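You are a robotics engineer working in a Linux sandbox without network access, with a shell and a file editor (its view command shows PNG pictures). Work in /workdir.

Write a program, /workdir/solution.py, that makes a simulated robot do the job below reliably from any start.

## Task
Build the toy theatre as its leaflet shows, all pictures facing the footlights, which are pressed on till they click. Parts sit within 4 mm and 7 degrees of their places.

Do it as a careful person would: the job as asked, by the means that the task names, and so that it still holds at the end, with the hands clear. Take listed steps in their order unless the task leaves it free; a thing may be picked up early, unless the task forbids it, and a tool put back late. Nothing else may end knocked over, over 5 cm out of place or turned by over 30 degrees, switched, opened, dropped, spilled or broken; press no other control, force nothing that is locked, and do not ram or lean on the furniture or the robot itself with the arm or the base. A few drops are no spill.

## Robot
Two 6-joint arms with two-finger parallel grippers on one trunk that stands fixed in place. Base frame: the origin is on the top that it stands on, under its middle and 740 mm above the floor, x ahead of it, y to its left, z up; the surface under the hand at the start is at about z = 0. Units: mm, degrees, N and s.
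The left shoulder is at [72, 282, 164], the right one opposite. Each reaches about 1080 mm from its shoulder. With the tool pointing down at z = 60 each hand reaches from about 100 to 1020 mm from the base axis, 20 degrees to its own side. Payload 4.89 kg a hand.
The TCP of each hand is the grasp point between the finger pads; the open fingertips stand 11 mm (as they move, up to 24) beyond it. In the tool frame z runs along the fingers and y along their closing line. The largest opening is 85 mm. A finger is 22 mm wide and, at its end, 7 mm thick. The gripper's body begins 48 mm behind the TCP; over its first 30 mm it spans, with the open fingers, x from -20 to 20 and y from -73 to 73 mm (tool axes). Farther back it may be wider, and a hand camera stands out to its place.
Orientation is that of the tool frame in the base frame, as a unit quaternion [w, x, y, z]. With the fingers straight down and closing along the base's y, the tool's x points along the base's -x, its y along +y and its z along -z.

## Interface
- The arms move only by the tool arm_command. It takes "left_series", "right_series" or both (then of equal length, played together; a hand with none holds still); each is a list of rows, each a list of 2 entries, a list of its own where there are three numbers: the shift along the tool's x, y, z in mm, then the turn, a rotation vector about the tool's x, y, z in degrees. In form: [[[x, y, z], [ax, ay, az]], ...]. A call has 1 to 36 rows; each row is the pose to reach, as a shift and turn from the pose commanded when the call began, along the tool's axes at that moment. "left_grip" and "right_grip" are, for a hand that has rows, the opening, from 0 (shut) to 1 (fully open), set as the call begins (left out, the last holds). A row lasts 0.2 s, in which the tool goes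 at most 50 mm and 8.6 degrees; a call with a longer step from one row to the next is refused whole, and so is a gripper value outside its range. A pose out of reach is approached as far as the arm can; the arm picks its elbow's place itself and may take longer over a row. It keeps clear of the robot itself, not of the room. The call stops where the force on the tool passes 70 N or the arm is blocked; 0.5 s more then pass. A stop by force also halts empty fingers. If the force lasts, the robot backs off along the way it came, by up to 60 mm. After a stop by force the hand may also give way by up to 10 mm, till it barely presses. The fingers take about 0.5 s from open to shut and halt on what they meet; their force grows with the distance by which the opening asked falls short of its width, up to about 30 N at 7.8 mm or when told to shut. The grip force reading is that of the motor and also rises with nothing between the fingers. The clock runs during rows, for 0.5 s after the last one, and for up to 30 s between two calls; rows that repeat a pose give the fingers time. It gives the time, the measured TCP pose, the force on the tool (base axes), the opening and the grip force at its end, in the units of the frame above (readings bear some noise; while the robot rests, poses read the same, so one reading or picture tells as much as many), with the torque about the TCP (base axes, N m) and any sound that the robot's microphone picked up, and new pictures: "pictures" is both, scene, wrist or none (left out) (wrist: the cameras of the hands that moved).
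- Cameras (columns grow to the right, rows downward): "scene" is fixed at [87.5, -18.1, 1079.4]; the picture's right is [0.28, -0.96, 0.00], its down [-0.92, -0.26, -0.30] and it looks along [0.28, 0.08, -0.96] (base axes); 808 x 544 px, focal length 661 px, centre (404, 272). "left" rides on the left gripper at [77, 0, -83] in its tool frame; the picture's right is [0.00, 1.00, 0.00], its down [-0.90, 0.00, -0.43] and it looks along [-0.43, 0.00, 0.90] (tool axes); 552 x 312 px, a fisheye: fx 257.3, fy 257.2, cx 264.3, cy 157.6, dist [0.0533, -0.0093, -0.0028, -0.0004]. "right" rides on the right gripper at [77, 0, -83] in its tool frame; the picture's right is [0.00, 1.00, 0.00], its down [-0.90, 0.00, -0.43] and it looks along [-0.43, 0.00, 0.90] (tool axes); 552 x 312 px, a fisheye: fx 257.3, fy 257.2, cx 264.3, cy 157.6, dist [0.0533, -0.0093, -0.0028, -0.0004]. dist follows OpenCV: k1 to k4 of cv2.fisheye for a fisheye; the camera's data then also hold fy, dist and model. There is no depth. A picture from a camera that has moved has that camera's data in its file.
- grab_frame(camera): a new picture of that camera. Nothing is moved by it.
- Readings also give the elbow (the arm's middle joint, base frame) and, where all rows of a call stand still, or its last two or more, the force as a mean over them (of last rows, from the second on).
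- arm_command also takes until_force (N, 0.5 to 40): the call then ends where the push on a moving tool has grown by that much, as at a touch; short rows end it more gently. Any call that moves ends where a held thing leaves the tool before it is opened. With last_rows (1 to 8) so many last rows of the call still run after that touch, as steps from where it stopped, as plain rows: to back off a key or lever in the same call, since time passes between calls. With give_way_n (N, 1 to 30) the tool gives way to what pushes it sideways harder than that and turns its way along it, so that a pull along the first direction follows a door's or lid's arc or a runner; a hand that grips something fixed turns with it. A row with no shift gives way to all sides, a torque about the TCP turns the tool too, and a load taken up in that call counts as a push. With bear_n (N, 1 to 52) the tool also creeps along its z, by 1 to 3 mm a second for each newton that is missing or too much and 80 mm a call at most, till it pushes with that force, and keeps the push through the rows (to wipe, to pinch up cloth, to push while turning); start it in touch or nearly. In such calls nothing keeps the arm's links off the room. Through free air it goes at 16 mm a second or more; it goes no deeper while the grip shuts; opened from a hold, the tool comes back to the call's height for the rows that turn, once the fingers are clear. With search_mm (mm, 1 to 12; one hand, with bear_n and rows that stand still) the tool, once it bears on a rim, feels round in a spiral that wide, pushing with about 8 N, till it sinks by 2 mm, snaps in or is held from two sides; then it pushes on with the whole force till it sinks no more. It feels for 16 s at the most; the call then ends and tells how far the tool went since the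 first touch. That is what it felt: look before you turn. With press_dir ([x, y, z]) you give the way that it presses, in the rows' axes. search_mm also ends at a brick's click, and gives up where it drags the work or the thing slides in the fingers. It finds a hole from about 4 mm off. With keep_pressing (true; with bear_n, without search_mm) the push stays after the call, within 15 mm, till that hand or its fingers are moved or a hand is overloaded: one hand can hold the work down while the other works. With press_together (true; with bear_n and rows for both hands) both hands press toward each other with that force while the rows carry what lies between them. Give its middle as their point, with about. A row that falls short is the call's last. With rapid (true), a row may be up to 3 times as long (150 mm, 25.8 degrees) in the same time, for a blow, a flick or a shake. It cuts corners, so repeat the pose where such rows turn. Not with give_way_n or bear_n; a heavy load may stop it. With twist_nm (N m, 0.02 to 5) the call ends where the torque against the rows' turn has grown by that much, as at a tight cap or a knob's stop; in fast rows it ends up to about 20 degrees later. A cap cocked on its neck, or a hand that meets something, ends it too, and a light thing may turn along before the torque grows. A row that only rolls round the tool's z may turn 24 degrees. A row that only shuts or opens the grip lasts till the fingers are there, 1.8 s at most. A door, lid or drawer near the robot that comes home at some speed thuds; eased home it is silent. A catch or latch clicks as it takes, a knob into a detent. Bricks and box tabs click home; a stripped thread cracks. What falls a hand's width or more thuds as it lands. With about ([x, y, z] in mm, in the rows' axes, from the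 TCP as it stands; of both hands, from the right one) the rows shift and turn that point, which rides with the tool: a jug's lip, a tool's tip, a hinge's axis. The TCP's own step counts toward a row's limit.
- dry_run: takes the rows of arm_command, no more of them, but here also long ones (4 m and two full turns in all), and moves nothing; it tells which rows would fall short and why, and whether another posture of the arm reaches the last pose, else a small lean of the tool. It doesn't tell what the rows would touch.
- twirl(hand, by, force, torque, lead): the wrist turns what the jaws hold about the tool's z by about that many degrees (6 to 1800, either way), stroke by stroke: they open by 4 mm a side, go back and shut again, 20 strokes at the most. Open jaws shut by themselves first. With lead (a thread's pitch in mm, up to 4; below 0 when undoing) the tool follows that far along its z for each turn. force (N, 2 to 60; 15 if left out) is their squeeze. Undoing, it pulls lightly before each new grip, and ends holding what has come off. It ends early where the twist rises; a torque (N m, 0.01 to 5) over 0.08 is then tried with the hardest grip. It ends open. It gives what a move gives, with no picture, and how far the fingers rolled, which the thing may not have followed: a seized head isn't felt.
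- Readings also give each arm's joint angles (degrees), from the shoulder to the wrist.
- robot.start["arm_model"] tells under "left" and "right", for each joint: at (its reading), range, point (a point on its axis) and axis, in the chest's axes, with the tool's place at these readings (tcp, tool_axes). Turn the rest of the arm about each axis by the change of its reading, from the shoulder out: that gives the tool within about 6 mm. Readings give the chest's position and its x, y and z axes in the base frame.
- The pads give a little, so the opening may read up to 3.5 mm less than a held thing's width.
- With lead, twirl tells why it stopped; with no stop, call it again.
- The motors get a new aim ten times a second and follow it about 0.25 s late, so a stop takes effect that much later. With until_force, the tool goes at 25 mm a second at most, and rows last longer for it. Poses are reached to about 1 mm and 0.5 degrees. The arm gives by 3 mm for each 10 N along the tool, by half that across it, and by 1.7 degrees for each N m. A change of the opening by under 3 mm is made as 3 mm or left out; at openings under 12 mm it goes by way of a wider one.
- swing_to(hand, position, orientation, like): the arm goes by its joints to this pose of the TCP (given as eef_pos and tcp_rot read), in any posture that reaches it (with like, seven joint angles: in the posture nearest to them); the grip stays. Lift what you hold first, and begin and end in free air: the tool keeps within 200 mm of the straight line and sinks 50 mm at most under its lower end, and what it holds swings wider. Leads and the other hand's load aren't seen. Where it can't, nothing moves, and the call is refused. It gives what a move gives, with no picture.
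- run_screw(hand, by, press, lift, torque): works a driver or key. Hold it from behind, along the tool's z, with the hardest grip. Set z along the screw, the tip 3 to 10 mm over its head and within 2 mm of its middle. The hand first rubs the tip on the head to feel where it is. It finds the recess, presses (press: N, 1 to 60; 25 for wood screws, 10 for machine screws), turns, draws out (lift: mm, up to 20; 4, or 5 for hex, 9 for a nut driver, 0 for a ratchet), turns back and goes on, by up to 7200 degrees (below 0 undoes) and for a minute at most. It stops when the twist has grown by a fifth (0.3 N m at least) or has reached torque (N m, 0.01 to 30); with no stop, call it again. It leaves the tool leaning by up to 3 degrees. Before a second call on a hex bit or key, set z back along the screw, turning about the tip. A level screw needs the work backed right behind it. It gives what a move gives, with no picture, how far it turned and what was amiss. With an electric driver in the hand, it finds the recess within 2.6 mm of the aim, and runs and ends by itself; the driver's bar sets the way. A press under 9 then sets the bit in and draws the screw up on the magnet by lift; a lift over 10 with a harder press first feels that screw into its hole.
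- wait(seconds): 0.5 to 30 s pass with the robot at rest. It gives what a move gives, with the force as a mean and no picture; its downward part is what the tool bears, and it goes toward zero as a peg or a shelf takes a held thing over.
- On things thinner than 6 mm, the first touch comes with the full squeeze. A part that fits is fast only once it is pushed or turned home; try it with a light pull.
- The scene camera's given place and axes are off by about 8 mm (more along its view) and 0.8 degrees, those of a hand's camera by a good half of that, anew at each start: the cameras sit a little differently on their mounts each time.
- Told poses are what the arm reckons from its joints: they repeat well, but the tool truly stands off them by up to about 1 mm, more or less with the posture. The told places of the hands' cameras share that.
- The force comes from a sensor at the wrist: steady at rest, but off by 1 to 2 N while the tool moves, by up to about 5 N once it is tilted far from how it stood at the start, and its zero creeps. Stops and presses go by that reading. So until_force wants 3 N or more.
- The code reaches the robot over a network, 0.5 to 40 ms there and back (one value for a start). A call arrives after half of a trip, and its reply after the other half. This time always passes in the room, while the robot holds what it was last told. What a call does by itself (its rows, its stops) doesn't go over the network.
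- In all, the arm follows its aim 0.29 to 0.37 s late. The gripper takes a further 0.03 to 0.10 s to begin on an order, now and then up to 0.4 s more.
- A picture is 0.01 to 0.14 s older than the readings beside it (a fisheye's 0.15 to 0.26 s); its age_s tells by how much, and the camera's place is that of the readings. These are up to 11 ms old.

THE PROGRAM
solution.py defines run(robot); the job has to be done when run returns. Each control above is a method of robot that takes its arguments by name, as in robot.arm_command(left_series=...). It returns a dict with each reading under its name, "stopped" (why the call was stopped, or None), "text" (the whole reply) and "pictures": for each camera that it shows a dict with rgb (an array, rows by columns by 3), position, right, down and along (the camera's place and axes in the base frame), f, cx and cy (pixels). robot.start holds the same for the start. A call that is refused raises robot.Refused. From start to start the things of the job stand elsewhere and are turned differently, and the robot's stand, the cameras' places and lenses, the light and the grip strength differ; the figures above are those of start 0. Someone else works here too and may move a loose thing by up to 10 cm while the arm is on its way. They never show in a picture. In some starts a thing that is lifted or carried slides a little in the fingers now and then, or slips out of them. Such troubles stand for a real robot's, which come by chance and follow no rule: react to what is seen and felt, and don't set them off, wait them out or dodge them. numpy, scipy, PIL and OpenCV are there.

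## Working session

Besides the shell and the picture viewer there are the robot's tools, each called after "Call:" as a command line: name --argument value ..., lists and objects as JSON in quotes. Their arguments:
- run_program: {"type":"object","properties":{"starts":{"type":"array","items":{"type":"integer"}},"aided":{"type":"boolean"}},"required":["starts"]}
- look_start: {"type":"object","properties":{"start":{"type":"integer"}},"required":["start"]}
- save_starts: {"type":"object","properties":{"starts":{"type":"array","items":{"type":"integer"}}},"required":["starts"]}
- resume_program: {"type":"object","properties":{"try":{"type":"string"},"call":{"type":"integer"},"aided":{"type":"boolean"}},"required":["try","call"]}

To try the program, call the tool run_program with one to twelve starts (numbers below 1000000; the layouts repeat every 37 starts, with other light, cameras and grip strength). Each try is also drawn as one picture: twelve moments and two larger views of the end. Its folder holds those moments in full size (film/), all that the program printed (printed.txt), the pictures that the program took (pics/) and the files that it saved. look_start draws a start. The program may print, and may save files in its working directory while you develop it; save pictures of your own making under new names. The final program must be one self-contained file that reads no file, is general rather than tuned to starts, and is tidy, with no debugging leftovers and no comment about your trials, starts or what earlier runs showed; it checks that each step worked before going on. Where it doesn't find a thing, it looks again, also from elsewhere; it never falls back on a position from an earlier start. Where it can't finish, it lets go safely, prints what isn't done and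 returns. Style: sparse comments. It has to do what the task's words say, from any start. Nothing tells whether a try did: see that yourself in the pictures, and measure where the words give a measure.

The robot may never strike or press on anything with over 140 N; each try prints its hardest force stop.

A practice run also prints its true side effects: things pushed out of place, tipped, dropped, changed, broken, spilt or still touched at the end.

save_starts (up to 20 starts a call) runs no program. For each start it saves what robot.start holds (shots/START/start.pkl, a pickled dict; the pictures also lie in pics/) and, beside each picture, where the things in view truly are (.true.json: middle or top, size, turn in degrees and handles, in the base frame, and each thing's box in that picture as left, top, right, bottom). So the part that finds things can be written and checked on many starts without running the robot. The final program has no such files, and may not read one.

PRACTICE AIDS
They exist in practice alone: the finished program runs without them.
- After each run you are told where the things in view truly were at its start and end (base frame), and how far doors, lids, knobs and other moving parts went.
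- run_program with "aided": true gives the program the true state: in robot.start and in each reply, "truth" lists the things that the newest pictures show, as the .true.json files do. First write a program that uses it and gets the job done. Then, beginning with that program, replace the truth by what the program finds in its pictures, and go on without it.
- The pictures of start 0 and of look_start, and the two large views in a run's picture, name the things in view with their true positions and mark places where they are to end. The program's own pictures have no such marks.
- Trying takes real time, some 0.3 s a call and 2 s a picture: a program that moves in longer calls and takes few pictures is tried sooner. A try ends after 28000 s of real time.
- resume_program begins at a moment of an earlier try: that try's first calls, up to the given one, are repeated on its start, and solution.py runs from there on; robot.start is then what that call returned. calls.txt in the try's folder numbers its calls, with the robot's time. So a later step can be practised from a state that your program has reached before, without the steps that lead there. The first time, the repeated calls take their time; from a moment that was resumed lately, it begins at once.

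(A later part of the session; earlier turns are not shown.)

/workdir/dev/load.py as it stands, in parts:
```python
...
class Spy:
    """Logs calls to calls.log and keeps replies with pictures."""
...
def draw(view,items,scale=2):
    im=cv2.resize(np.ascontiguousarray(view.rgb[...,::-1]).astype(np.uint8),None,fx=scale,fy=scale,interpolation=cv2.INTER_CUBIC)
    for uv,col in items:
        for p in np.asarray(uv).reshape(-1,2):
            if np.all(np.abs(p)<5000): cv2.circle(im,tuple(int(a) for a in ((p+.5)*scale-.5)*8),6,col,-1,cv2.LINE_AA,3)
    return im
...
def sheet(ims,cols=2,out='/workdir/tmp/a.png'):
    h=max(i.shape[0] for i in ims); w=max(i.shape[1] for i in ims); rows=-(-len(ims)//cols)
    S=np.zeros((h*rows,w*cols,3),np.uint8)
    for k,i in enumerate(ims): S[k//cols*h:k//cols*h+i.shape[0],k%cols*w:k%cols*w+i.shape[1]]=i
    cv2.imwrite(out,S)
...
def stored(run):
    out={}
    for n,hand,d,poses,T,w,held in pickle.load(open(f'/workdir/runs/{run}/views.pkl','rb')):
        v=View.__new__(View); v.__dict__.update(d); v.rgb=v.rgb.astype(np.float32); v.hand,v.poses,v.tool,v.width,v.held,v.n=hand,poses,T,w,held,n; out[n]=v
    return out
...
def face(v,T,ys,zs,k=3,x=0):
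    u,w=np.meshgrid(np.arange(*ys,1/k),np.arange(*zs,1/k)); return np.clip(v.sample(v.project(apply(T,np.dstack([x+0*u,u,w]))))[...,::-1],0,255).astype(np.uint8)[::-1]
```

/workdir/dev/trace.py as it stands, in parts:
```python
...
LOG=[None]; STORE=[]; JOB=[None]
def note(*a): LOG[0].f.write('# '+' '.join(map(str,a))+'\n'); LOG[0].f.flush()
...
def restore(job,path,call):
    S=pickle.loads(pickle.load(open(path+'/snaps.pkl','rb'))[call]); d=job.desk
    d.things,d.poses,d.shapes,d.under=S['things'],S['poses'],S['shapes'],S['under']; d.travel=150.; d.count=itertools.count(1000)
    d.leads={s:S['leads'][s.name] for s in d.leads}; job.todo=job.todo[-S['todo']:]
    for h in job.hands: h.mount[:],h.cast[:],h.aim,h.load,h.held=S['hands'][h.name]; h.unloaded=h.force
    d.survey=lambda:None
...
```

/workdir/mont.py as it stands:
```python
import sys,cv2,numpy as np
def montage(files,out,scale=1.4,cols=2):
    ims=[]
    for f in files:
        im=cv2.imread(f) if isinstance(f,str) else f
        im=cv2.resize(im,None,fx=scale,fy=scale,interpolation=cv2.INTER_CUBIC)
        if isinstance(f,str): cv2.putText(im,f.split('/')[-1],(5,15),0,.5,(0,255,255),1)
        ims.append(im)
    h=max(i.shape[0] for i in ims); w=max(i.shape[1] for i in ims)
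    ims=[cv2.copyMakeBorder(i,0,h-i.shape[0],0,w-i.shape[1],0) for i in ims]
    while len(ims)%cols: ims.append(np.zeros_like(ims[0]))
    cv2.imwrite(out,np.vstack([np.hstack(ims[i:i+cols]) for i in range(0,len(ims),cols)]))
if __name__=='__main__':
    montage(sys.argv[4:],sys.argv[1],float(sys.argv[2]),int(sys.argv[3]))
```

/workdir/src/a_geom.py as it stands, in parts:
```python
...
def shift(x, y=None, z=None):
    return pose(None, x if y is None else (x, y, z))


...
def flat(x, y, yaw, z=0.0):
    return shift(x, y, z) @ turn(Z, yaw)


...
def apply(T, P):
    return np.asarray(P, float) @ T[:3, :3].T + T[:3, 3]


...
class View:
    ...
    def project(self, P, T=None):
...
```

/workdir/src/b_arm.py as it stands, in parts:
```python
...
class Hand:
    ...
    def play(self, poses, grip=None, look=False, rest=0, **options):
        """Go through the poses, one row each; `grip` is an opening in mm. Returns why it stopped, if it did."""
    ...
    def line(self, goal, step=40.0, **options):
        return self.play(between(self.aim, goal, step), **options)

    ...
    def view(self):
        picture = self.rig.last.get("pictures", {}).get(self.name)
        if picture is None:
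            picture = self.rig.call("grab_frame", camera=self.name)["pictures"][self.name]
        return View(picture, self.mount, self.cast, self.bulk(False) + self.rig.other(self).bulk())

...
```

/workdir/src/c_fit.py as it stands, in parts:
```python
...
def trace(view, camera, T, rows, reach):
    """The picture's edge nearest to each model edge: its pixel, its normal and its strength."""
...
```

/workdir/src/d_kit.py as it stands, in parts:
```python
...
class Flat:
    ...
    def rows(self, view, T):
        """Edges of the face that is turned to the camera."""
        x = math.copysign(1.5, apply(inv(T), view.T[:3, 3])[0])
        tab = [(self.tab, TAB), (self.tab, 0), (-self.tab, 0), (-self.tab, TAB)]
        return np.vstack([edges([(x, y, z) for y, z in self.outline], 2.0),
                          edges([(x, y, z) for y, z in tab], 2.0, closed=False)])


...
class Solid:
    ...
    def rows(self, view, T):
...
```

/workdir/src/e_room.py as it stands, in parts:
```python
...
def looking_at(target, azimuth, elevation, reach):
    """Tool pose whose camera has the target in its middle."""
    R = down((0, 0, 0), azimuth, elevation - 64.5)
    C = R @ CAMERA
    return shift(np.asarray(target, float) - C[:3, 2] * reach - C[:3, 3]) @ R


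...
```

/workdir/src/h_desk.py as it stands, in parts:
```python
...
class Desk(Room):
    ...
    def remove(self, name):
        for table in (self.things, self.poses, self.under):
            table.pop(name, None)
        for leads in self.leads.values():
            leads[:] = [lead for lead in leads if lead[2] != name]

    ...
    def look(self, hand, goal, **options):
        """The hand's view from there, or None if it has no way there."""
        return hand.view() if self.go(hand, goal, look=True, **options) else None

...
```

```bash
cd /workdir && awk '/SNAP waves/{f=1} f' runs/014_start15/calls.log | sed -E "s/arm_ \{'left_series': //; s/the force on the tool changed.*/STOP/; s/; the commanded pose.*//" | cut -c1-215 | sed -n '2,30p'
```

```text
79 t205.7 '14r [285.0, 32.7, -7.0, -0.0, -0.0, -0.3]', 'left_grip': 0.18823529411764706, 'pictures': 'wrist'} -> [291.1, 379.1, 89.1] w16.5 F[-0.4, -0.4, -0.2] M[0.05, -0.04, 0.01] 
# refine 1v T(396.8,439.1,0.0|y0.1 t0) => [T(397.0,439.9,0.0|y0.0 t0) 1.00]
# > take left waves T(292.0,379.9,9.0|y0.0 t0) T(292.0,379.9,49.5|y90.0 t180)
80 t206.6 '1r [1.0, 0.4, -0.0, -0.0, -0.0, 0.1]'} -> [292.5, 380.1, 89.0] w16.5 F[-0.8, -0.7, 0.0] M[0.1, -0.11, 0.02] 
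81 t208.8 '8r [-0.0, -0.1, 39.5, -0.0, -0.0, 0.0]', 'until_force': 8} -> [292.0, 380.0, 49.6] w16.5 F[-0.5, 0.2, 0.6] M[-0.03, -0.05, 0.02] 
82 t209.7 '1r [-0.0, -0.0, 0.0, -0.0, -0.0, 0.0]'} -> [292.0, 380.0, 49.7] w16.5 F[0.1, 0.3, 0.7] M[-0.03, 0.02, 0.02] 
83 t211.3 '4r [0.0, 0.0, 0.0, 0.0, 0.0, 0.0]', 'left_grip': 0.0} -> [291.9, 380.0, 49.7] w2.7 F[-1.2, -0.4, 0.8] M[0.07, -0.04, -0.01] 
84 t212.8 '4r [0.0, -0.0, -36.0, 0.0, 0.0, 0.0]'} -> [291.8, 380.1, 86.1] w2.7 F[0.0, 0.3, -0.5] M[-0.05, 0.0, 0.0] 
# > insert left waves
85 t215.8 '11r [-245.6, -6.0, 7.9, -0.0, -0.0, 0.2]', 'pictures': 'wrist'} -> [285.8, 134.6, 77.8] w2.7 F[-0.5, 0.2, 0.8] M[-0.02, -0.07, 0.02] 
# refine 1v T(338.1,134.1,0.0|y-0.1 t0) => [T(338.6,134.9,0.0|y-0.3 t0) 0.99]
86 t216.7 '1r [0.9, 0.6, 2.0, 0.0, -0.0, 0.2]'} -> [286.6, 135.7, 75.8] w2.7 F[-0.9, -0.1, 0.7] M[0.03, -0.12, 0.02] 
87 t219.5 '17r [-0.0, -0.0, 32.6, 0.0, 0.0, 0.0]', 'until_force': 5} -> [286.6, 135.4, 59.0] w2.7 F[-1.2, 0.0, 0.7] M[0.0, -0.07, 0.01] stopped in row 11 (left hand): STOP
#    err [-0.0, 0.1, 11.3, -0.0, 0.0, -0.1]
88 t221.0 '13r [-0.0, -0.0, 18.3, 0.0, 0.0, 0.0]', 'until_force': 10} -> [286.1, 135.3, 58.2] w2.7 F[-1.3, 0.2, -0.3] M[-0.01, -0.08, 0.03] stopped in row 5 (left hand): STOP
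#    err [-0.5, 0.2, 10.5, 0.2, 0.0, -0.1]
89 t222.9 '13r [-0.0, -0.0, 18.5, 0.0, 0.0, 0.0]', 'until_force': 12} -> [286.2, 136.0, 53.6] w2.7 F[-0.6, 0.0, 0.8] M[0.01, -0.08, 0.03] stopped in row 7 (left hand): STOP
#    err [-0.4, 0.7, 5.9, -0.1, -0.1, -0.0]
90 t224.6 '5r [0.0, 0.0, -24.1, 0.0, 0.0, 0.0]'} -> [286.7, 135.7, 77.9] w2.7 F[-0.9, -0.5, -0.4] M[0.07, -0.13, 0.01] 
91 t225.9 '3r [-0.3, 0.1, -0.0, 0.0, -0.0, -0.0]', 'pictures': 'wrist'} -> [286.7, 135.7, 77.9] w2.7 F[-1.0, -0.5, -0.3] M[0.07, -0.13, 0.01] 
# refine 1v T(338.6,134.9,0.0|y-0.3 t0) => [T(338.8,134.2,0.0|y-0.3 t0) 0.99]
92 t226.8 '1r [-0.8, 3.7, 2.0, 0.0, -0.0, -0.0]'} -> [290.4, 134.1, 76.0] w2.7 F[-0.9, 0.3, 0.2] M[-0.05, -0.12, 0.01] 
93 t228.9 '16r [-0.0, -0.0, 31.8, 0.0, 0.0, 0.0]', 'until_force': 3} -> [290.5, 133.9, 63.7] w2.7 F[-0.9, 0.2, 1.2] M[-0.03, -0.13, 0.02] stopped in row 8 (left hand): STOP
#    err [3.8, -0.6, 16.0, 0.0, -0.2, -0.1]
94 t229.8 '1r [0.1, -0.0, -4.1, 0.0, -0.0, -0.0]'} -> [290.0, 134.3, 68.1] w2.7 F[0.1, -0.1, -0.3] M[0.02, 0.03, 0.01] 
95 t230.7 '1r [0.0, -3.5, 0.1, 0.0, 0.0, -0.0]'} -> [287.0, 134.8, 68.0] w2.7 F[-0.3, -0.3, 0.2] M[0.05, -0.02, 0.02] 
96 t232.9 '11r [-0.0, -0.0, 21.8, 0.0, 0.0, 0.0]', 'until_force': 5} -> [286.5, 134.4, 55.5] w2.7 F[-1.1, 0.2, 1.1] M[0.01, -0.07, 0.03] stopped in row 8 (left hand): STOP
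#    err [-0.2, -0.1, 4.8, 0.0, -0.2, -0.1]
97 t234.3 '8r [-0.0, -0.0, 11.8, 0.0, 0.0, 0.0]', 'until_force': 10} -> [286.5, 134.6, 54.6] w2.7 F[-0.8, 0.3, 1.3] M[-0.03, -0.1, 0.02] stopped in row 5 (left hand): STOP
```

```bash
cd /workdir && ls runs/014_start15/film | head -20 | tr '\n' ' '; cat > dev/g6.py <<'EOF'
exec(open('/workdir/dev/load.py').read())
ims=[]
for run,k in (('014_start15',91),('014_start26',215)):
    V=stored(run); v=V[min(n for n in V if n>=k)]; part=FLATS['waves' if k<100 else 'fir tree']; T=v.tool@v.held
    P=np.vstack([apply(T,r[:,:3]) for r in [part.rows(v,T)]])[::2]
    im=draw(v,[(v.project(P),(0,255,0)),(v.project(apply(v.poses['stage'],STAGE_ROWS[::2,:3])),(255,0,0))],3)
    ims.append(im[150:800,520:1100])
sheet(ims,2)
EOF
rm -f tmp/a.png; python dev/g6.py
```

```text
00_0s.png 01_27s.png 02_54s.png 03_86s.png 04_115s.png 05_146s.png 06_185s.png 07_233s.png 08_289s.png 09_359s.png 10_443s.png 11_545s.png 
```

View /workdir/tmp/a.png

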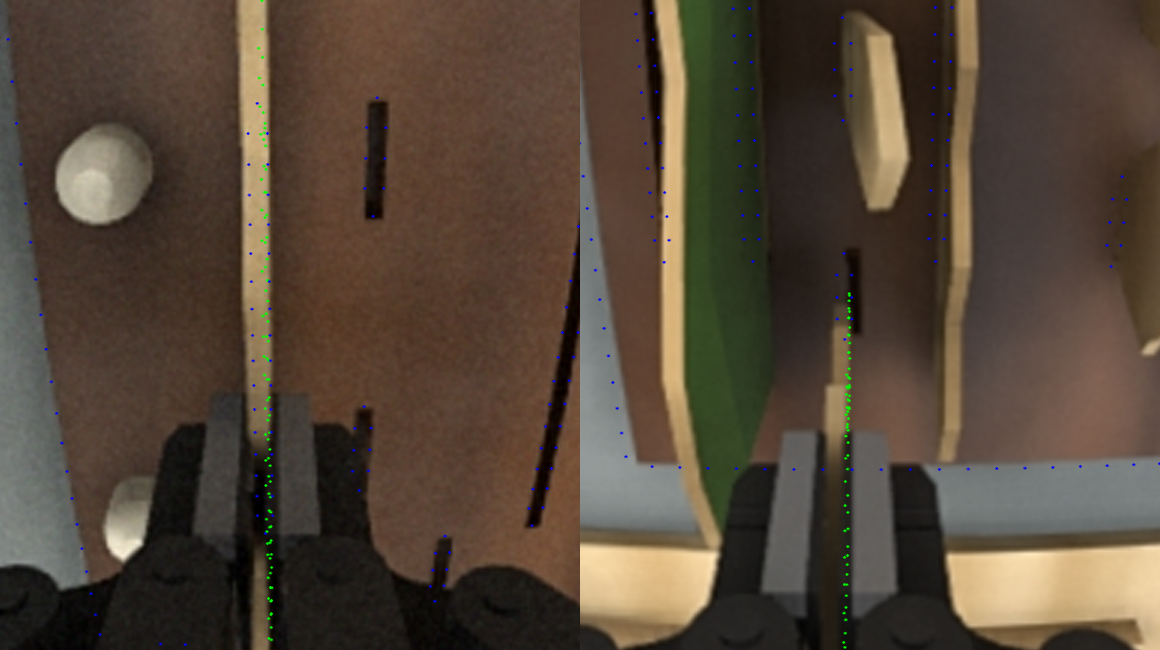

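```bash
cd /workdir && awk '/SNAP lighth/{f=1} f' runs/014_start26/calls.log | grep -E "refine 1v T\(3[45][0-9].[0-9],[0-9]|> insert" | cut -c1-90 | head -14
cat > solution.py <<'EOF'
exec(open('/workdir/dev/trace.py').read())
def run(robot):
    LOG[0]=Spy(robot); job=Job(LOG[0]); restore(job,'/workdir/runs/014_start15',78); d=job.desk; L,R=job.hands; L.aim=L.T; R.aim=R.T
    d.remove('waves'); S=flat(338.8,134.2,-.3); ims=[]
    v=d.look(R,looking_at(apply(S,(-52,-45,25)),55,35,170)) or d.look(R,looking_at(apply(S,(-52,-45,25)),40,40,210))
    T=S@shift(-52,0,7); ims.append(face(v,T,(-100,100),(-5,50),5,-1.5))
    for f in(20,30):
        L.line(shift(0,0,-25)@L.aim,step=1.5,until_force=f); note(L.T[:3,3])
    R.play([R.aim],look=True); v=R.view(); ims.append(face(v,T,(-100,100),(-5,50),5,-1.5))
    L.line(shift(0,0,25)@L.aim); R.play([R.aim],look=True); v=R.view(); ims.append(face(v,T@shift(0,0,25),(-100,100),(-10,45),5,-1.5))
    sheet(ims,1)
EOF
rm -f tmp/a.png
```

```text
# > insert right lighthouse
# refine 1v T(345.9,26.5,0.0|y-0.2 t0) => [T(346.6,26.4,0.0|y-0.3 t0) 0.99]
# > insert left hills
# refine 1v T(346.6,26.4,0.0|y-0.3 t0) => [T(345.9,26.6,0.0|y-0.2 t0) 0.99]
# refine 1v T(345.9,26.6,0.0|y-0.2 t0) => [T(346.0,26.4,0.0|y-0.2 t0) 0.99]
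# > insert right clock tower
# refine 1v T(346.0,26.4,0.0|y-0.2 t0) => [T(346.7,26.1,0.0|y-0.2 t0) 1.00]
# > insert right fir tree
# refine 1v T(346.7,26.1,0.0|y-0.2 t0) => [T(346.4,26.4,0.0|y-0.3 t0) 1.00]
# refine 1v T(346.4,26.4,0.0|y-0.3 t0) => [T(345.7,26.0,0.0|y-0.1 t0) 1.00]
# refine 1v T(345.7,26.0,0.0|y-0.1 t0) => [T(344.7,24.8,0.0|y0.1 t0) 1.00]
# refine 1v T(344.7,24.8,0.0|y0.1 t0) => [T(342.7,23.0,0.0|y0.6 t0) 1.00]
# > insert right fir tree
# refine 1v T(342.7,23.0,0.0|y0.6 t0) => [T(341.4,19.8,0.0|y0.9 t0) 1.00]
```

Call:
resume_program --try "014_start15" --call 98

```text
start 15: the program crashed; ended at 167 s after 0 calls; force stops 0; side effects: none; picture: runs/015_start15/film.png
truly, at the start (base frame, mm): theatre stage middle [336.0, 134.0, 14.0], turned -90.0 degrees; waves panel middle [291.0, 379.0, 27.0], turned -90.0 degrees; sailing boat figure middle [381.0, -182.0, 44.0], turned -92.0 degrees; whale figure middle [386.0, -82.0, 37.0], turned -92.0 degrees; lighthouse figure middle [454.0, -125.0, 58.0], turned -92.0 degrees; houses panel middle [361.0, 379.0, 41.0], turned -90.0 degrees; fir tree figure middle [451.0, -195.0, 59.0], turned -92.0 degrees; clock tower figure middle [457.0, -55.0, 60.0], turned -92.0 degrees; hills panel middle [431.0, 379.0, 54.0], turned -90.0 degrees; sky panel middle [503.0, 379.0, 68.0], turned -90.0 degrees; pillar middle [377.0, -277.0, 77.0], turned -92.0 degrees; finial middle [463.0, 620.0, 16.0], turned -51.0 degrees; pillar middle [447.0, -280.0, 77.0], turned -92.0 degrees; finial middle [501.0, 243.0, 16.0], turned -52.0 degrees; theatre header middle [344.0, -192.0, 30.0], turned -90.0 degrees; footlight middle [224.0, 369.0, 8.0], turned 168.0 degrees
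truly, at the end (base frame, mm): theatre stage middle [337.0, 134.0, 14.0], turned -90.0 degrees; waves panel middle [291.0, 379.0, 27.0], turned -90.0 degrees; sailing boat figure middle [381.0, -182.0, 44.0], turned -92.0 degrees; whale figure middle [386.0, -82.0, 37.0], turned -92.0 degrees; lighthouse figure middle [454.0, -125.0, 58.0], turned -92.0 degrees; houses panel middle [361.0, 379.0, 41.0], turned -90.0 degrees; fir tree figure middle [451.0, -195.0, 59.0], turned -92.0 degrees; clock tower figure middle [457.0, -55.0, 60.0], turned -92.0 degrees; hills panel middle [431.0, 379.0, 54.0], turned -90.0 degrees; sky panel middle [503.0, 379.0, 68.0], turned -90.0 degrees; pillar middle [377.0, -277.0, 77.0], turned -92.0 degrees; finial middle [463.0, 620.0, 16.0], turned -51.0 degrees; pillar middle [447.0, -280.0, 77.0], turned -92.0 degrees; finial middle [501.0, 243.0, 16.0], turned -52.0 degrees; theatre header middle [344.0, -192.0, 30.0], turned -90.0 degrees; footlight middle [257.0, 174.0, 29.0], turned -96.0 degrees
Traceback (most recent call last):
  File "solution.py", line 6, in run
    T=S@shift(-52,0,7); ims.append(face(v,T,(-100,100),(-5,50),5,-1.5))
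                                   ~~~~^^^^^^^^^^^^^^^^^^^^^^^^^^^^^^^
  File "<string>", line 102, in face
AttributeError: 'NoneType' object has no attribute 'sample'
```

```bash
cd /workdir; ls; ls src dev; wc -l src/*.py
```

```text
__pycache__
dev
mont.py
pics
runs
shots
solution.py
src
start0
tmp
dev:
f1.py
f2.py
f3.py
f4.py
f5.py
g1.py
g2.py
g3.py
g4.py
g5.py
g6.py
load.py
m1.py
m2.py
m3.py
p1.py
sc.py
sum.py
t1.py
trace.py
x1.py
x2.py

src:
a_geom.py
b_arm.py
c_fit.py
d_kit.py
e_room.py
f_see.py
g_find.py
h_desk.py
i_grasp.py
k_job.py
  145 src/a_geom.py
  193 src/b_arm.py
  132 src/c_fit.py
   99 src/d_kit.py
  180 src/e_room.py
   38 src/f_see.py
  176 src/g_find.py
  297 src/h_desk.py
   67 src/i_grasp.py
  264 src/k_job.py
 1591 total
```

```bash
cd /workdir; cat src/a_geom.py src/b_arm.py src/d_kit.py
```

```text
import copy
import functools
import itertools
import math

import cv2
import numpy as np
from scipy import ndimage
from scipy.optimize import least_squares
from scipy.spatial.transform import Rotation

# ---------------------------------------------------------------- geometry
# Poses are 4x4 matrices, lengths mm, angles degrees.

X, Y, Z = np.eye(3)


def pose(R=None, p=(0, 0, 0)):
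    T = np.eye(4)
    if R is not None:
        T[:3, :3] = R
    T[:3, 3] = p
    return T


def shift(x, y=None, z=None):
    return pose(None, x if y is None else (x, y, z))


def turn(axis, angle):
    x, y, z = axis
    K = np.array([[0, -z, y], [z, 0, -x], [-y, x, 0]], float)
    a = math.radians(angle)
    return pose(np.eye(3) + math.sin(a) * K + (1 - math.cos(a)) * K @ K)


def twist(v):
    """Pose from three shifts and a rotation vector."""
    a = math.sqrt(v[3] ** 2 + v[4] ** 2 + v[5] ** 2)
    T = turn(np.asarray(v[3:6]) / a, a) if a > 1e-12 else np.eye(4)
    T[:3, 3] = v[:3]
    return T


def untwist(T):
    return np.r_[T[:3, 3], Rotation.from_matrix(T[:3, :3]).as_rotvec(degrees=True)]


def flat(x, y, yaw, z=0.0):
    return shift(x, y, z) @ turn(Z, yaw)


def inv(T):
    return pose(T[:3, :3].T, -T[:3, :3].T @ T[:3, 3])


def apply(T, P):
    return np.asarray(P, float) @ T[:3, :3].T + T[:3, 3]


def yaw_of(T):
    return math.degrees(math.atan2(T[1, 0], T[0, 0]))


def wrap(a):
    return (a + 180) % 360 - 180


def norm(v):
    return float(np.linalg.norm(v))


def unit(v):
    return np.asarray(v, float) / (np.linalg.norm(v, axis=-1, keepdims=True) + 1e-12)


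def angle(u, v):
    return math.degrees(math.acos(np.clip(unit(u) @ unit(v), -1, 1)))


DOWN = turn(Y, 180)


def down(p, yaw=0.0, lean=0.0):
    """Tool pose with the fingers down; a positive lean lifts the camera's side."""
    return shift(p) @ turn(Z, yaw) @ DOWN @ turn(Y, lean)


class View:
    """One picture with its camera; the camera's corrections `mount` and `cast` are shared by all its pictures."""

    def __init__(self, picture, mount, cast, blockers=()):
        self.rgb = np.asarray(picture["rgb"], np.float32)
        self.h, self.w = self.rgb.shape[:2]
        U, _, Vt = np.linalg.svd(np.column_stack([picture[k] for k in ("right", "down", "along")]))
        self.told = pose(U @ Vt, picture["position"])
        self.f = np.array([picture["f"], picture.get("fy", picture["f"])], float)
        self.c = np.array([picture["cx"], picture["cy"]], float) - 0.5
        self.dist = np.array(picture["dist"], float) if picture.get("model") == "fisheye" else None
        self.mount, self.cast, self.blockers = mount, cast, list(blockers)

    @property
    def T(self):
        return self.told @ twist(self.mount)

    def bend(self, th):
        k, t2 = self.dist, th * th
        return th * (1 + t2 * (k[0] + t2 * (k[1] + t2 * (k[2] + t2 * k[3]))))

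    def project(self, P, T=None):
        T = self.T if T is None else T
        Q = (np.asarray(P, float) - T[:3, 3]) @ T[:3, :3]
        if self.dist is None:
            return Q[..., :2] / np.maximum(Q[..., 2:], 1e-3) * self.f + self.c
        r = np.hypot(Q[..., 0], Q[..., 1]) + 1e-9
        th = np.minimum(np.arctan2(r, Q[..., 2]), 1.5)
        return Q[..., :2] * (self.bend(th) / r)[..., None] * self.f + self.c

    def rays(self, uv):
        m = (np.asarray(uv, float) - self.c) / self.f
        r = np.linalg.norm(m, axis=-1) + 1e-9
        if self.dist is None:
            th = np.arctan(r)
        else:
            grid = np.linspace(0, 1.5, 600)
            th = np.interp(r, self.bend(grid), grid)
        d = np.concatenate([m * (np.sin(th) / r)[..., None], np.cos(th)[..., None]], -1)
        return d @ self.T[:3, :3].T

    def on_level(self, uv, z):
        d, o = self.rays(uv), self.T[:3, 3]
        return o + d * ((z - o[2]) / np.minimum(d[..., 2], -1e-3))[..., None]

    def sample(self, uv, image=None):
        uv = np.asarray(uv, np.float32)
        grid = uv if uv.ndim == 3 else uv.reshape(1, -1, 2)
        image = self.rgb if image is None else image
        out = cv2.remap(image, np.ascontiguousarray(grid), None, cv2.INTER_LINEAR, borderMode=cv2.BORDER_REPLICATE)
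        return out.reshape(uv.shape[:-1] + image.shape[2:])

    def colours(self, P=None):
        """Redness and blueness against the desk's colour, and the log of the blue light; at these points, or all over."""
        image = cv2.GaussianBlur(self.rgb, (0, 0), 0.6)
        light = np.log((image if P is None else self.sample(self.project(P), image)) + 3)
        return light[..., 0] - light[..., 1] - self.cast[0], light[..., 2] - light[..., 1] - self.cast[1], light[..., 2]


# ---------------------------------------------------------------- arms

MIRROR = np.diag([1.0, -1.0, 1.0, 1.0])
SHOULDER_Z, UPPER, FORE, ASIDE, WRIST, TOOL = 164.0, 425.0, 392.0, 134.0, 100.0, 242.0
RADII = np.array([66.0, 62, 52, 58, 42, 44, 44, 42])
PLAY = np.array([0.6, 0.6, 0.7, 0.35, 0.35, 0.35])


class Blocked(Exception):
    """A step cannot go on as planned."""


class Lost(Blocked):
    """The held part has left the fingers."""

    def __init__(self, hand):
        super().__init__(f"it has slipped out of the {hand.name} hand")
        self.where = hand.T[:3, 3]


class Hand:
    """One arm: its readings, its kinematics and its basic moves."""

    def __init__(self, rig, name):
        self.rig, self.name = rig, name
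        model = rig.last["arm_model"][name]
        self.flip = MIRROR if name == "left" else np.eye(4)
        self.base = np.array([*model["point"][0][:2], 0.0])
        self.limits = np.delete(np.array(model["range"], float), 2, 0) + [3, -3]
        self.mount, self.cast = np.zeros(6), np.array([-0.03, -0.04])
        self.aim = self.T
        self.unloaded = np.zeros(3)
        self.load, self.held = [], np.eye(4)

    def reading(self, key):
        return self.rig.last[f"{self.name}_{key}"]

    @property
    def T(self):
        w, x, y, z = self.reading("tcp_rot")
        return pose(Rotation.from_quat([x, y, z, w]).as_matrix(), self.reading("eef_pos"))

    @property
    def q(self):
        return np.delete(np.array(self.reading("joint angles"), float), 2)

    @property
    def width(self):
        return float(self.reading("width"))

    @property
    def force(self):
        return np.array(self.rig.last.get(f"{self.name}_mean force", self.reading("wrist_force")), float)

    def frames(self, q):
        """Tool pose and the capsules (ends, radius) of the links."""
        a, b, c, d, e, f = np.radians(q)
        u, v = np.array([math.cos(a), math.sin(a), 0]), np.array([-math.sin(a), math.cos(a), 0])
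        foot = apply(self.flip, self.base)
        top = foot + SHOULDER_Z * Z
        elbow = top + UPPER * (math.sin(b) * u + math.cos(b) * Z)
        wrist = elbow + FORE * (math.sin(b + c) * u + math.cos(b + c) * Z)
        phi = b + c - d
        w, n = math.cos(phi) * u - math.sin(phi) * Z, -math.sin(phi) * u - math.cos(phi) * Z
        z = n * math.sin(e) + v * math.cos(e)
        x = -w * math.cos(f) + np.cross(z, -w) * math.sin(f)
        knuckle = wrist + ASIDE * v
        centre = knuckle + WRIST * w
        T = pose(np.column_stack([x, np.cross(z, x), z]), centre + TOOL * z)
        ends = np.array([[foot, top + 20 * Z], [top + 38 * v, top + 158 * v], [top + 138 * v, elbow + 138 * v],
                         [elbow + 27 * v, elbow + 147 * v], [elbow + 7 * v, wrist + 7 * v],
                         [wrist - 13 * v, wrist + 127 * v], [knuckle - 20 * w, centre], [centre - 20 * z, centre + 100 * z]])
        return self.flip @ T @ self.flip, apply(self.flip, ends)

    def fk(self, q):
        return self.frames(q)[0]

    def ik(self, T):
        """Joint angles with the elbow up and the wrist ahead of the forearm, or None."""
        T = self.flip @ T @ self.flip
        x, z = T[:3, 0], T[:3, 2]
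        W = T[:3, 3] - TOOL * z - apply(self.flip, self.base) - SHOULDER_Z * Z
        r = math.hypot(W[0], W[1])
        if r < ASIDE + 8:
            return None
        a = math.atan2(W[1], W[0]) - math.asin(ASIDE / r)
        u, v = np.array([math.cos(a), math.sin(a), 0]), np.array([-math.sin(a), math.cos(a), 0])
        e = math.acos(np.clip(z @ v, -1, 1))
        phi = math.atan2(-z @ u, -z[2])
        w = math.cos(phi) * u - math.sin(phi) * Z
        s, h = (W - WRIST * w) @ u, (W - WRIST * w)[2]
        k = (s * s + h * h - UPPER ** 2 - FORE ** 2) / (2 * UPPER * FORE)
        if not -1 < k < 0.985 or math.sin(e) < 0.25:
            return None
        c = math.acos(k)
        b = math.atan2(s, h) - math.atan2(FORE * math.sin(c), UPPER + FORE * k)
        q = np.degrees([a, b, c, b + c - phi, e, math.atan2(x @ np.cross(z, -w), -x @ w)])
        return q if np.all((q > self.limits[:, 0]) & (q < self.limits[:, 1])) else None

    def play(self, poses, grip=None, look=False, rest=0, **options):
        """Go through the poses, one row each; `grip` is an opening in mm. Returns why it stopped, if it did."""
        poses = list(poses) + [poses[-1]] * (rest + 2 * look)
        if grip is not None:
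            options[f"{self.name}_grip"] = float(np.clip(grip / 85, 0, 1))
        stopped = None
        while poses and not stopped:
            start, rows = self.aim, []
            for T in poses[:36]:
                step = untwist(inv(start) @ T)
                if rows and norm(step[3:]) > 165:
                    break
                rows.append([step[:3].round(3).tolist(), step[3:].round(3).tolist()])
            way, poses = [start] + poses[:len(rows)], poses[len(rows):]
            if look and not poses:
                options["pictures"] = "wrist"
            stopped = self.rig.call("arm_command", **{f"{self.name}_series": rows}, **options)["stopped"]
            self.track(way, stopped, "bear_n" in options)
            if self.load and (self.width < 1.2 or "left the tool" in (stopped or "")):
                self.load = []
                raise Lost(self)
        return stopped

    def track(self, way, stopped, crept):
        """Keep count of the commanded pose, from which the next rows are reckoned."""
        T = self.T
        self.aim = way[-1]
        if stopped and "row's line" in stopped:
            self.aim = min((B for A, C in zip(way, way[1:]) for B in between(A, C, 0.2)),
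                           key=lambda B: norm(B[:3, 3] - T[:3, 3]))
        off = untwist(inv(self.aim) @ T)
        if crept or (stopped and "row's line" not in stopped) or norm(off[:3]) > 6:
            self.aim = T
        elif norm(self.force - self.unloaded) < 2.5:
            slack = np.clip(off, -PLAY, PLAY)
            self.aim = self.aim @ twist(off - 0.85 * slack)

    def line(self, goal, step=40.0, **options):
        return self.play(between(self.aim, goal, step), **options)

    def reach(self, goal, step=20.0, **options):
        """A straight move in free air, made good if it ends off the goal."""
        for _ in range(3):
            stopped = self.line(goal, step, **options)
            if stopped or np.all(np.abs(untwist(inv(goal) @ self.T)) < 1.2 * PLAY):
                break
        return stopped

    def grip(self, width):
        self.play([self.aim], grip=width, rest=3)

    def view(self):
        picture = self.rig.last.get("pictures", {}).get(self.name)
        if picture is None:
            picture = self.rig.call("grab_frame", camera=self.name)["pictures"][self.name]
        return View(picture, self.mount, self.cast, self.bulk(False) + self.rig.other(self).bulk())

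    def bulk(self, camera=True):
        """The arm and its load as boxes that block a view."""
        out = moved(self.T, gripper_boxes(self.width, camera) + self.load)
        for (a, b), r in zip(self.frames(self.q)[1], RADII):
            z = unit(b - a)
            x = unit(np.cross(z, (0.3, 0.9, 0.1)))
            out.append((pose(np.column_stack([x, np.cross(z, x), z]), (a + b) / 2), np.array([r, r, norm(b - a) / 2 + 10])))
        return out


def between(A, B, step=40.0):
    """Poses on the straight way from A to B, without A."""
    d = untwist(inv(A) @ B)
    n = max(1, math.ceil(max(norm(d[:3]) / step, norm(d[3:]) / min(7.5, step))))
    return [A @ twist(d * i / n) for i in range(1, n + 1)]


class Rig:
    """The robot with its latest readings."""

    def __init__(self, robot):
        self.robot, self.last, self.snaps = robot, dict(robot.start), 0
        self.left, self.right = Hand(self, "left"), Hand(self, "right")

    def call(self, name, **arguments):
        reply = getattr(self.robot, name)(**arguments)
        if name == "grab_frame":
            self.last["pictures"] = {**self.last.get("pictures", {}), **reply["pictures"]}
        elif name != "dry_run":
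            self.last = {"arm_model": self.last["arm_model"], **reply}
            self.snaps += any("heard" in line and ("snap" in line or "click" in line) for line in reply["text"].splitlines())
        return reply

    def other(self, hand):
        return self.right if hand is self.left else self.left


# ---------------------------------------------------------------- the kit
# Each thing's own axes: x to the back, y to the left, z up; pictures face -x. A part's origin is under its foot.

DECK, BOARD, BLOCK, TAB, SEAT = 20.0, 9.0, 23.0, 14.0, 7.0
STUDS = [(-80, 40), (-80, -40)]
SOCKETS = [(-78, 98), (-78, -98)]
STUD, PILLAR_TOP, PEG_TOP, BEAM = 7.0, 118.0, 136.0, 8.0


class Flat:
    """A panel or figure: its outline (y, z) above the tab, its slots, and where the fingertips take it."""

    def __init__(self, name, rack, stored, slot, tab, grasp, outline):
        self.name, self.rack, self.stored, self.slot, self.tab, self.grasp = name, rack, stored, slot, tab, grasp
        self.outline = np.array(outline, float)
        lo, hi = self.outline.min(0), self.outline.max(0)
        self.height = hi[1]
        self.boxes = [box((-1.5, lo[0], TAB), (1.5, hi[0], hi[1])), box((-1.5, -tab, 0), (1.5, tab, TAB))]

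    def rows(self, view, T):
        """Edges of the face that is turned to the camera."""
        x = math.copysign(1.5, apply(inv(T), view.T[:3, 3])[0])
        tab = [(self.tab, TAB), (self.tab, 0), (-self.tab, 0), (-self.tab, TAB)]
        return np.vstack([edges([(x, y, z) for y, z in self.outline], 2.0),
                          edges([(x, y, z) for y, z in tab], 2.0, closed=False)])


def skyline(heights):
    return [(-84, TAB), (84, TAB)] + list(zip(np.linspace(84, -84, len(heights)), heights))


FLATS = {part.name: part for part in [
    Flat("waves", "panels", (-105, -60), (-52, 0), 50, (0, 16.5), skyline([30, 36] * 5 + [30])),
    Flat("houses", "panels", (-35, -60), (14, 0), 50, (0, 22), skyline([50, 62, 50, 64, 50, 62, 50, 64, 50, 62, 50])),
    Flat("hills", "panels", (35, -60), (58, 0), 50, (0, 42), skyline([78, 86, 88, 80, 74, 76, 86, 90, 84])),
    Flat("sky", "panels", (105, -60), (80, 0), 50, (0, 78), skyline([106, 111.3, 115, 117.3, 118, 117.3, 115, 111.3, 106])),
    Flat("whale", "figures", (25, 80), (-30, -26), 11, (0, 18),
         [(-16, 14), (22, 14), (27, 30), (24, 44), (14, 50), (0, 48), (-12, 42), (-13, 54), (-26, 56)]),
    Flat("boat", "figures", (25, -20), (-30, 40), 11, (0, 25), [(-14, 14), (14, 14), (25, 38), (0, 70), (-25, 38)]),
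    Flat("lighthouse", "figures", (95, 40), (-8, -64), 11, (0, 54), [(-15, 14), (15, 14), (8, 88), (0, 98), (-8, 88)]),
    Flat("clock tower", "figures", (95, 110), (36, 5), 11, (0, 62), [(-12, 14), (12, 14), (12, 84), (0, 102), (-12, 84)]),
    Flat("fir tree", "figures", (95, -30), (36, 60), 11, (0, 58),
         [(-12, 14), (12, 14), (4, 26), (4, 49), (18, 49), (0, 100), (-18, 49), (-4, 49), (-4, 26)])]}


def rings(profile, count=28):
    a = np.linspace(0, 2 * np.pi, count, endpoint=False)
    return np.array([(r * c, r * s, z) for r, z in profile for c, s in zip(np.cos(a), np.sin(a))])


def corners(lo, hi):
    return np.array(list(itertools.product(*zip(lo, hi))), float)


class Solid:
    """A part made of convex pieces, known by its outline and its marks; the pads bear on it at the heights `waist`."""

    def __init__(self, name, pieces, waist=(), marks=()):
        self.name, self.pieces, self.waist, self.marks = name, pieces, waist, list(marks)
        self.boxes = [box(piece.min(0), piece.max(0)) for piece in pieces]
        self.points = np.vstack(pieces)
        self.height = self.points[:, 2].max()

    def hulls(self, view, T):
        shown = [view.project(apply(T, piece)).astype(np.float32) for piece in self.pieces]
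        order = [cv2.convexHull(uv, returnPoints=False).ravel() for uv in shown]
        return [(piece[k], uv[k]) for piece, uv, k in zip(self.pieces, shown, order)]

    def rows(self, view, T):
        hulls, out = self.hulls(view, T), list(self.marks)
        for i, (P, _) in enumerate(hulls):
            rows = edges(P, 1.5, margin=0.1)
            for j, (_, other) in enumerate(hulls):
                if j != i and len(rows):
                    rows = rows[[cv2.pointPolygonTest(other, (float(u), float(v)), True) < -0.7
                                 for u, v in view.project(apply(T, rows[:, :3]))]]
            out.append(rows.reshape(-1, 7))
        return np.vstack(out)


FOOTLIGHT = Solid("footlight", [rings([(8, 0), (8, 9), (6.9, 13.6), (3.7, 17)])], (2.5, 4.5, 6.5, 8.5))
FINIAL = Solid("finial", [rings([(7.9, 0), (7.9, 12), (5.8, 15)]), rings([(5.8, 15), (8.4, 21.3), (6.5, 26), (1, 31)])], (6, 10, 21, 21))
PILLAR = Solid("pillar", [corners((-6, -6, 0), (6, 6, TAB)), corners((-8.7, -8.7, TAB), (8.7, 8.7, PILLAR_TOP)),
                          rings([(3.8, PILLAR_TOP), (3.8, PEG_TOP - 3), (2.5, PEG_TOP)], 16)])
PILLARS_STORED = [(25, -115), (95, -115)]
CREST = [(78.5, BEAM), (78.5, 21), (41, 35), (0, 42), (-41, 35), (-78.5, 21), (-78.5, BEAM)]
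HEADER = Solid("header", [corners((-11, -110, 0), (11, 110, BEAM)),
                          np.array([(x, y, z) for x in (-2, 2) for y, z in CREST], float)],
               marks=[edges(rings([(4.5, BEAM)], 16) + y * Y, 1.5, margin=0.1) for _, y in SOCKETS])

HOLES = ([(*part.slot, 1.8, part.tab + 0.5) for part in FLATS.values()] + [(*p, 6.3, 6.3) for p in SOCKETS])
STAGE_ROWS = np.vstack([edges(rectangle(*hole, DECK), 3.0, sign=-1) for hole in HOLES]
                       + [edges(rectangle(0, 0, 98, 112, DECK), 4.0)])
STAGE_BOXES = [box((-98, -112, 0), (98, 112, DECK))] + [box((x - 3, y - 3, DECK), (x + 3, y + 3, DECK + 8)) for x, y in STUDS]
BLOCKS = {"panels": (0, -60, 119, 64), "figures": (60, 0, 49, 137)}
RACK_BOXES = {name: [box((-140, -160, 0), (140, 160, BOARD)), box((x - dx, y - dy, BOARD), (x + dx, y + dy, BLOCK))]
              for name, (x, y, dx, dy) in BLOCKS.items()}
```

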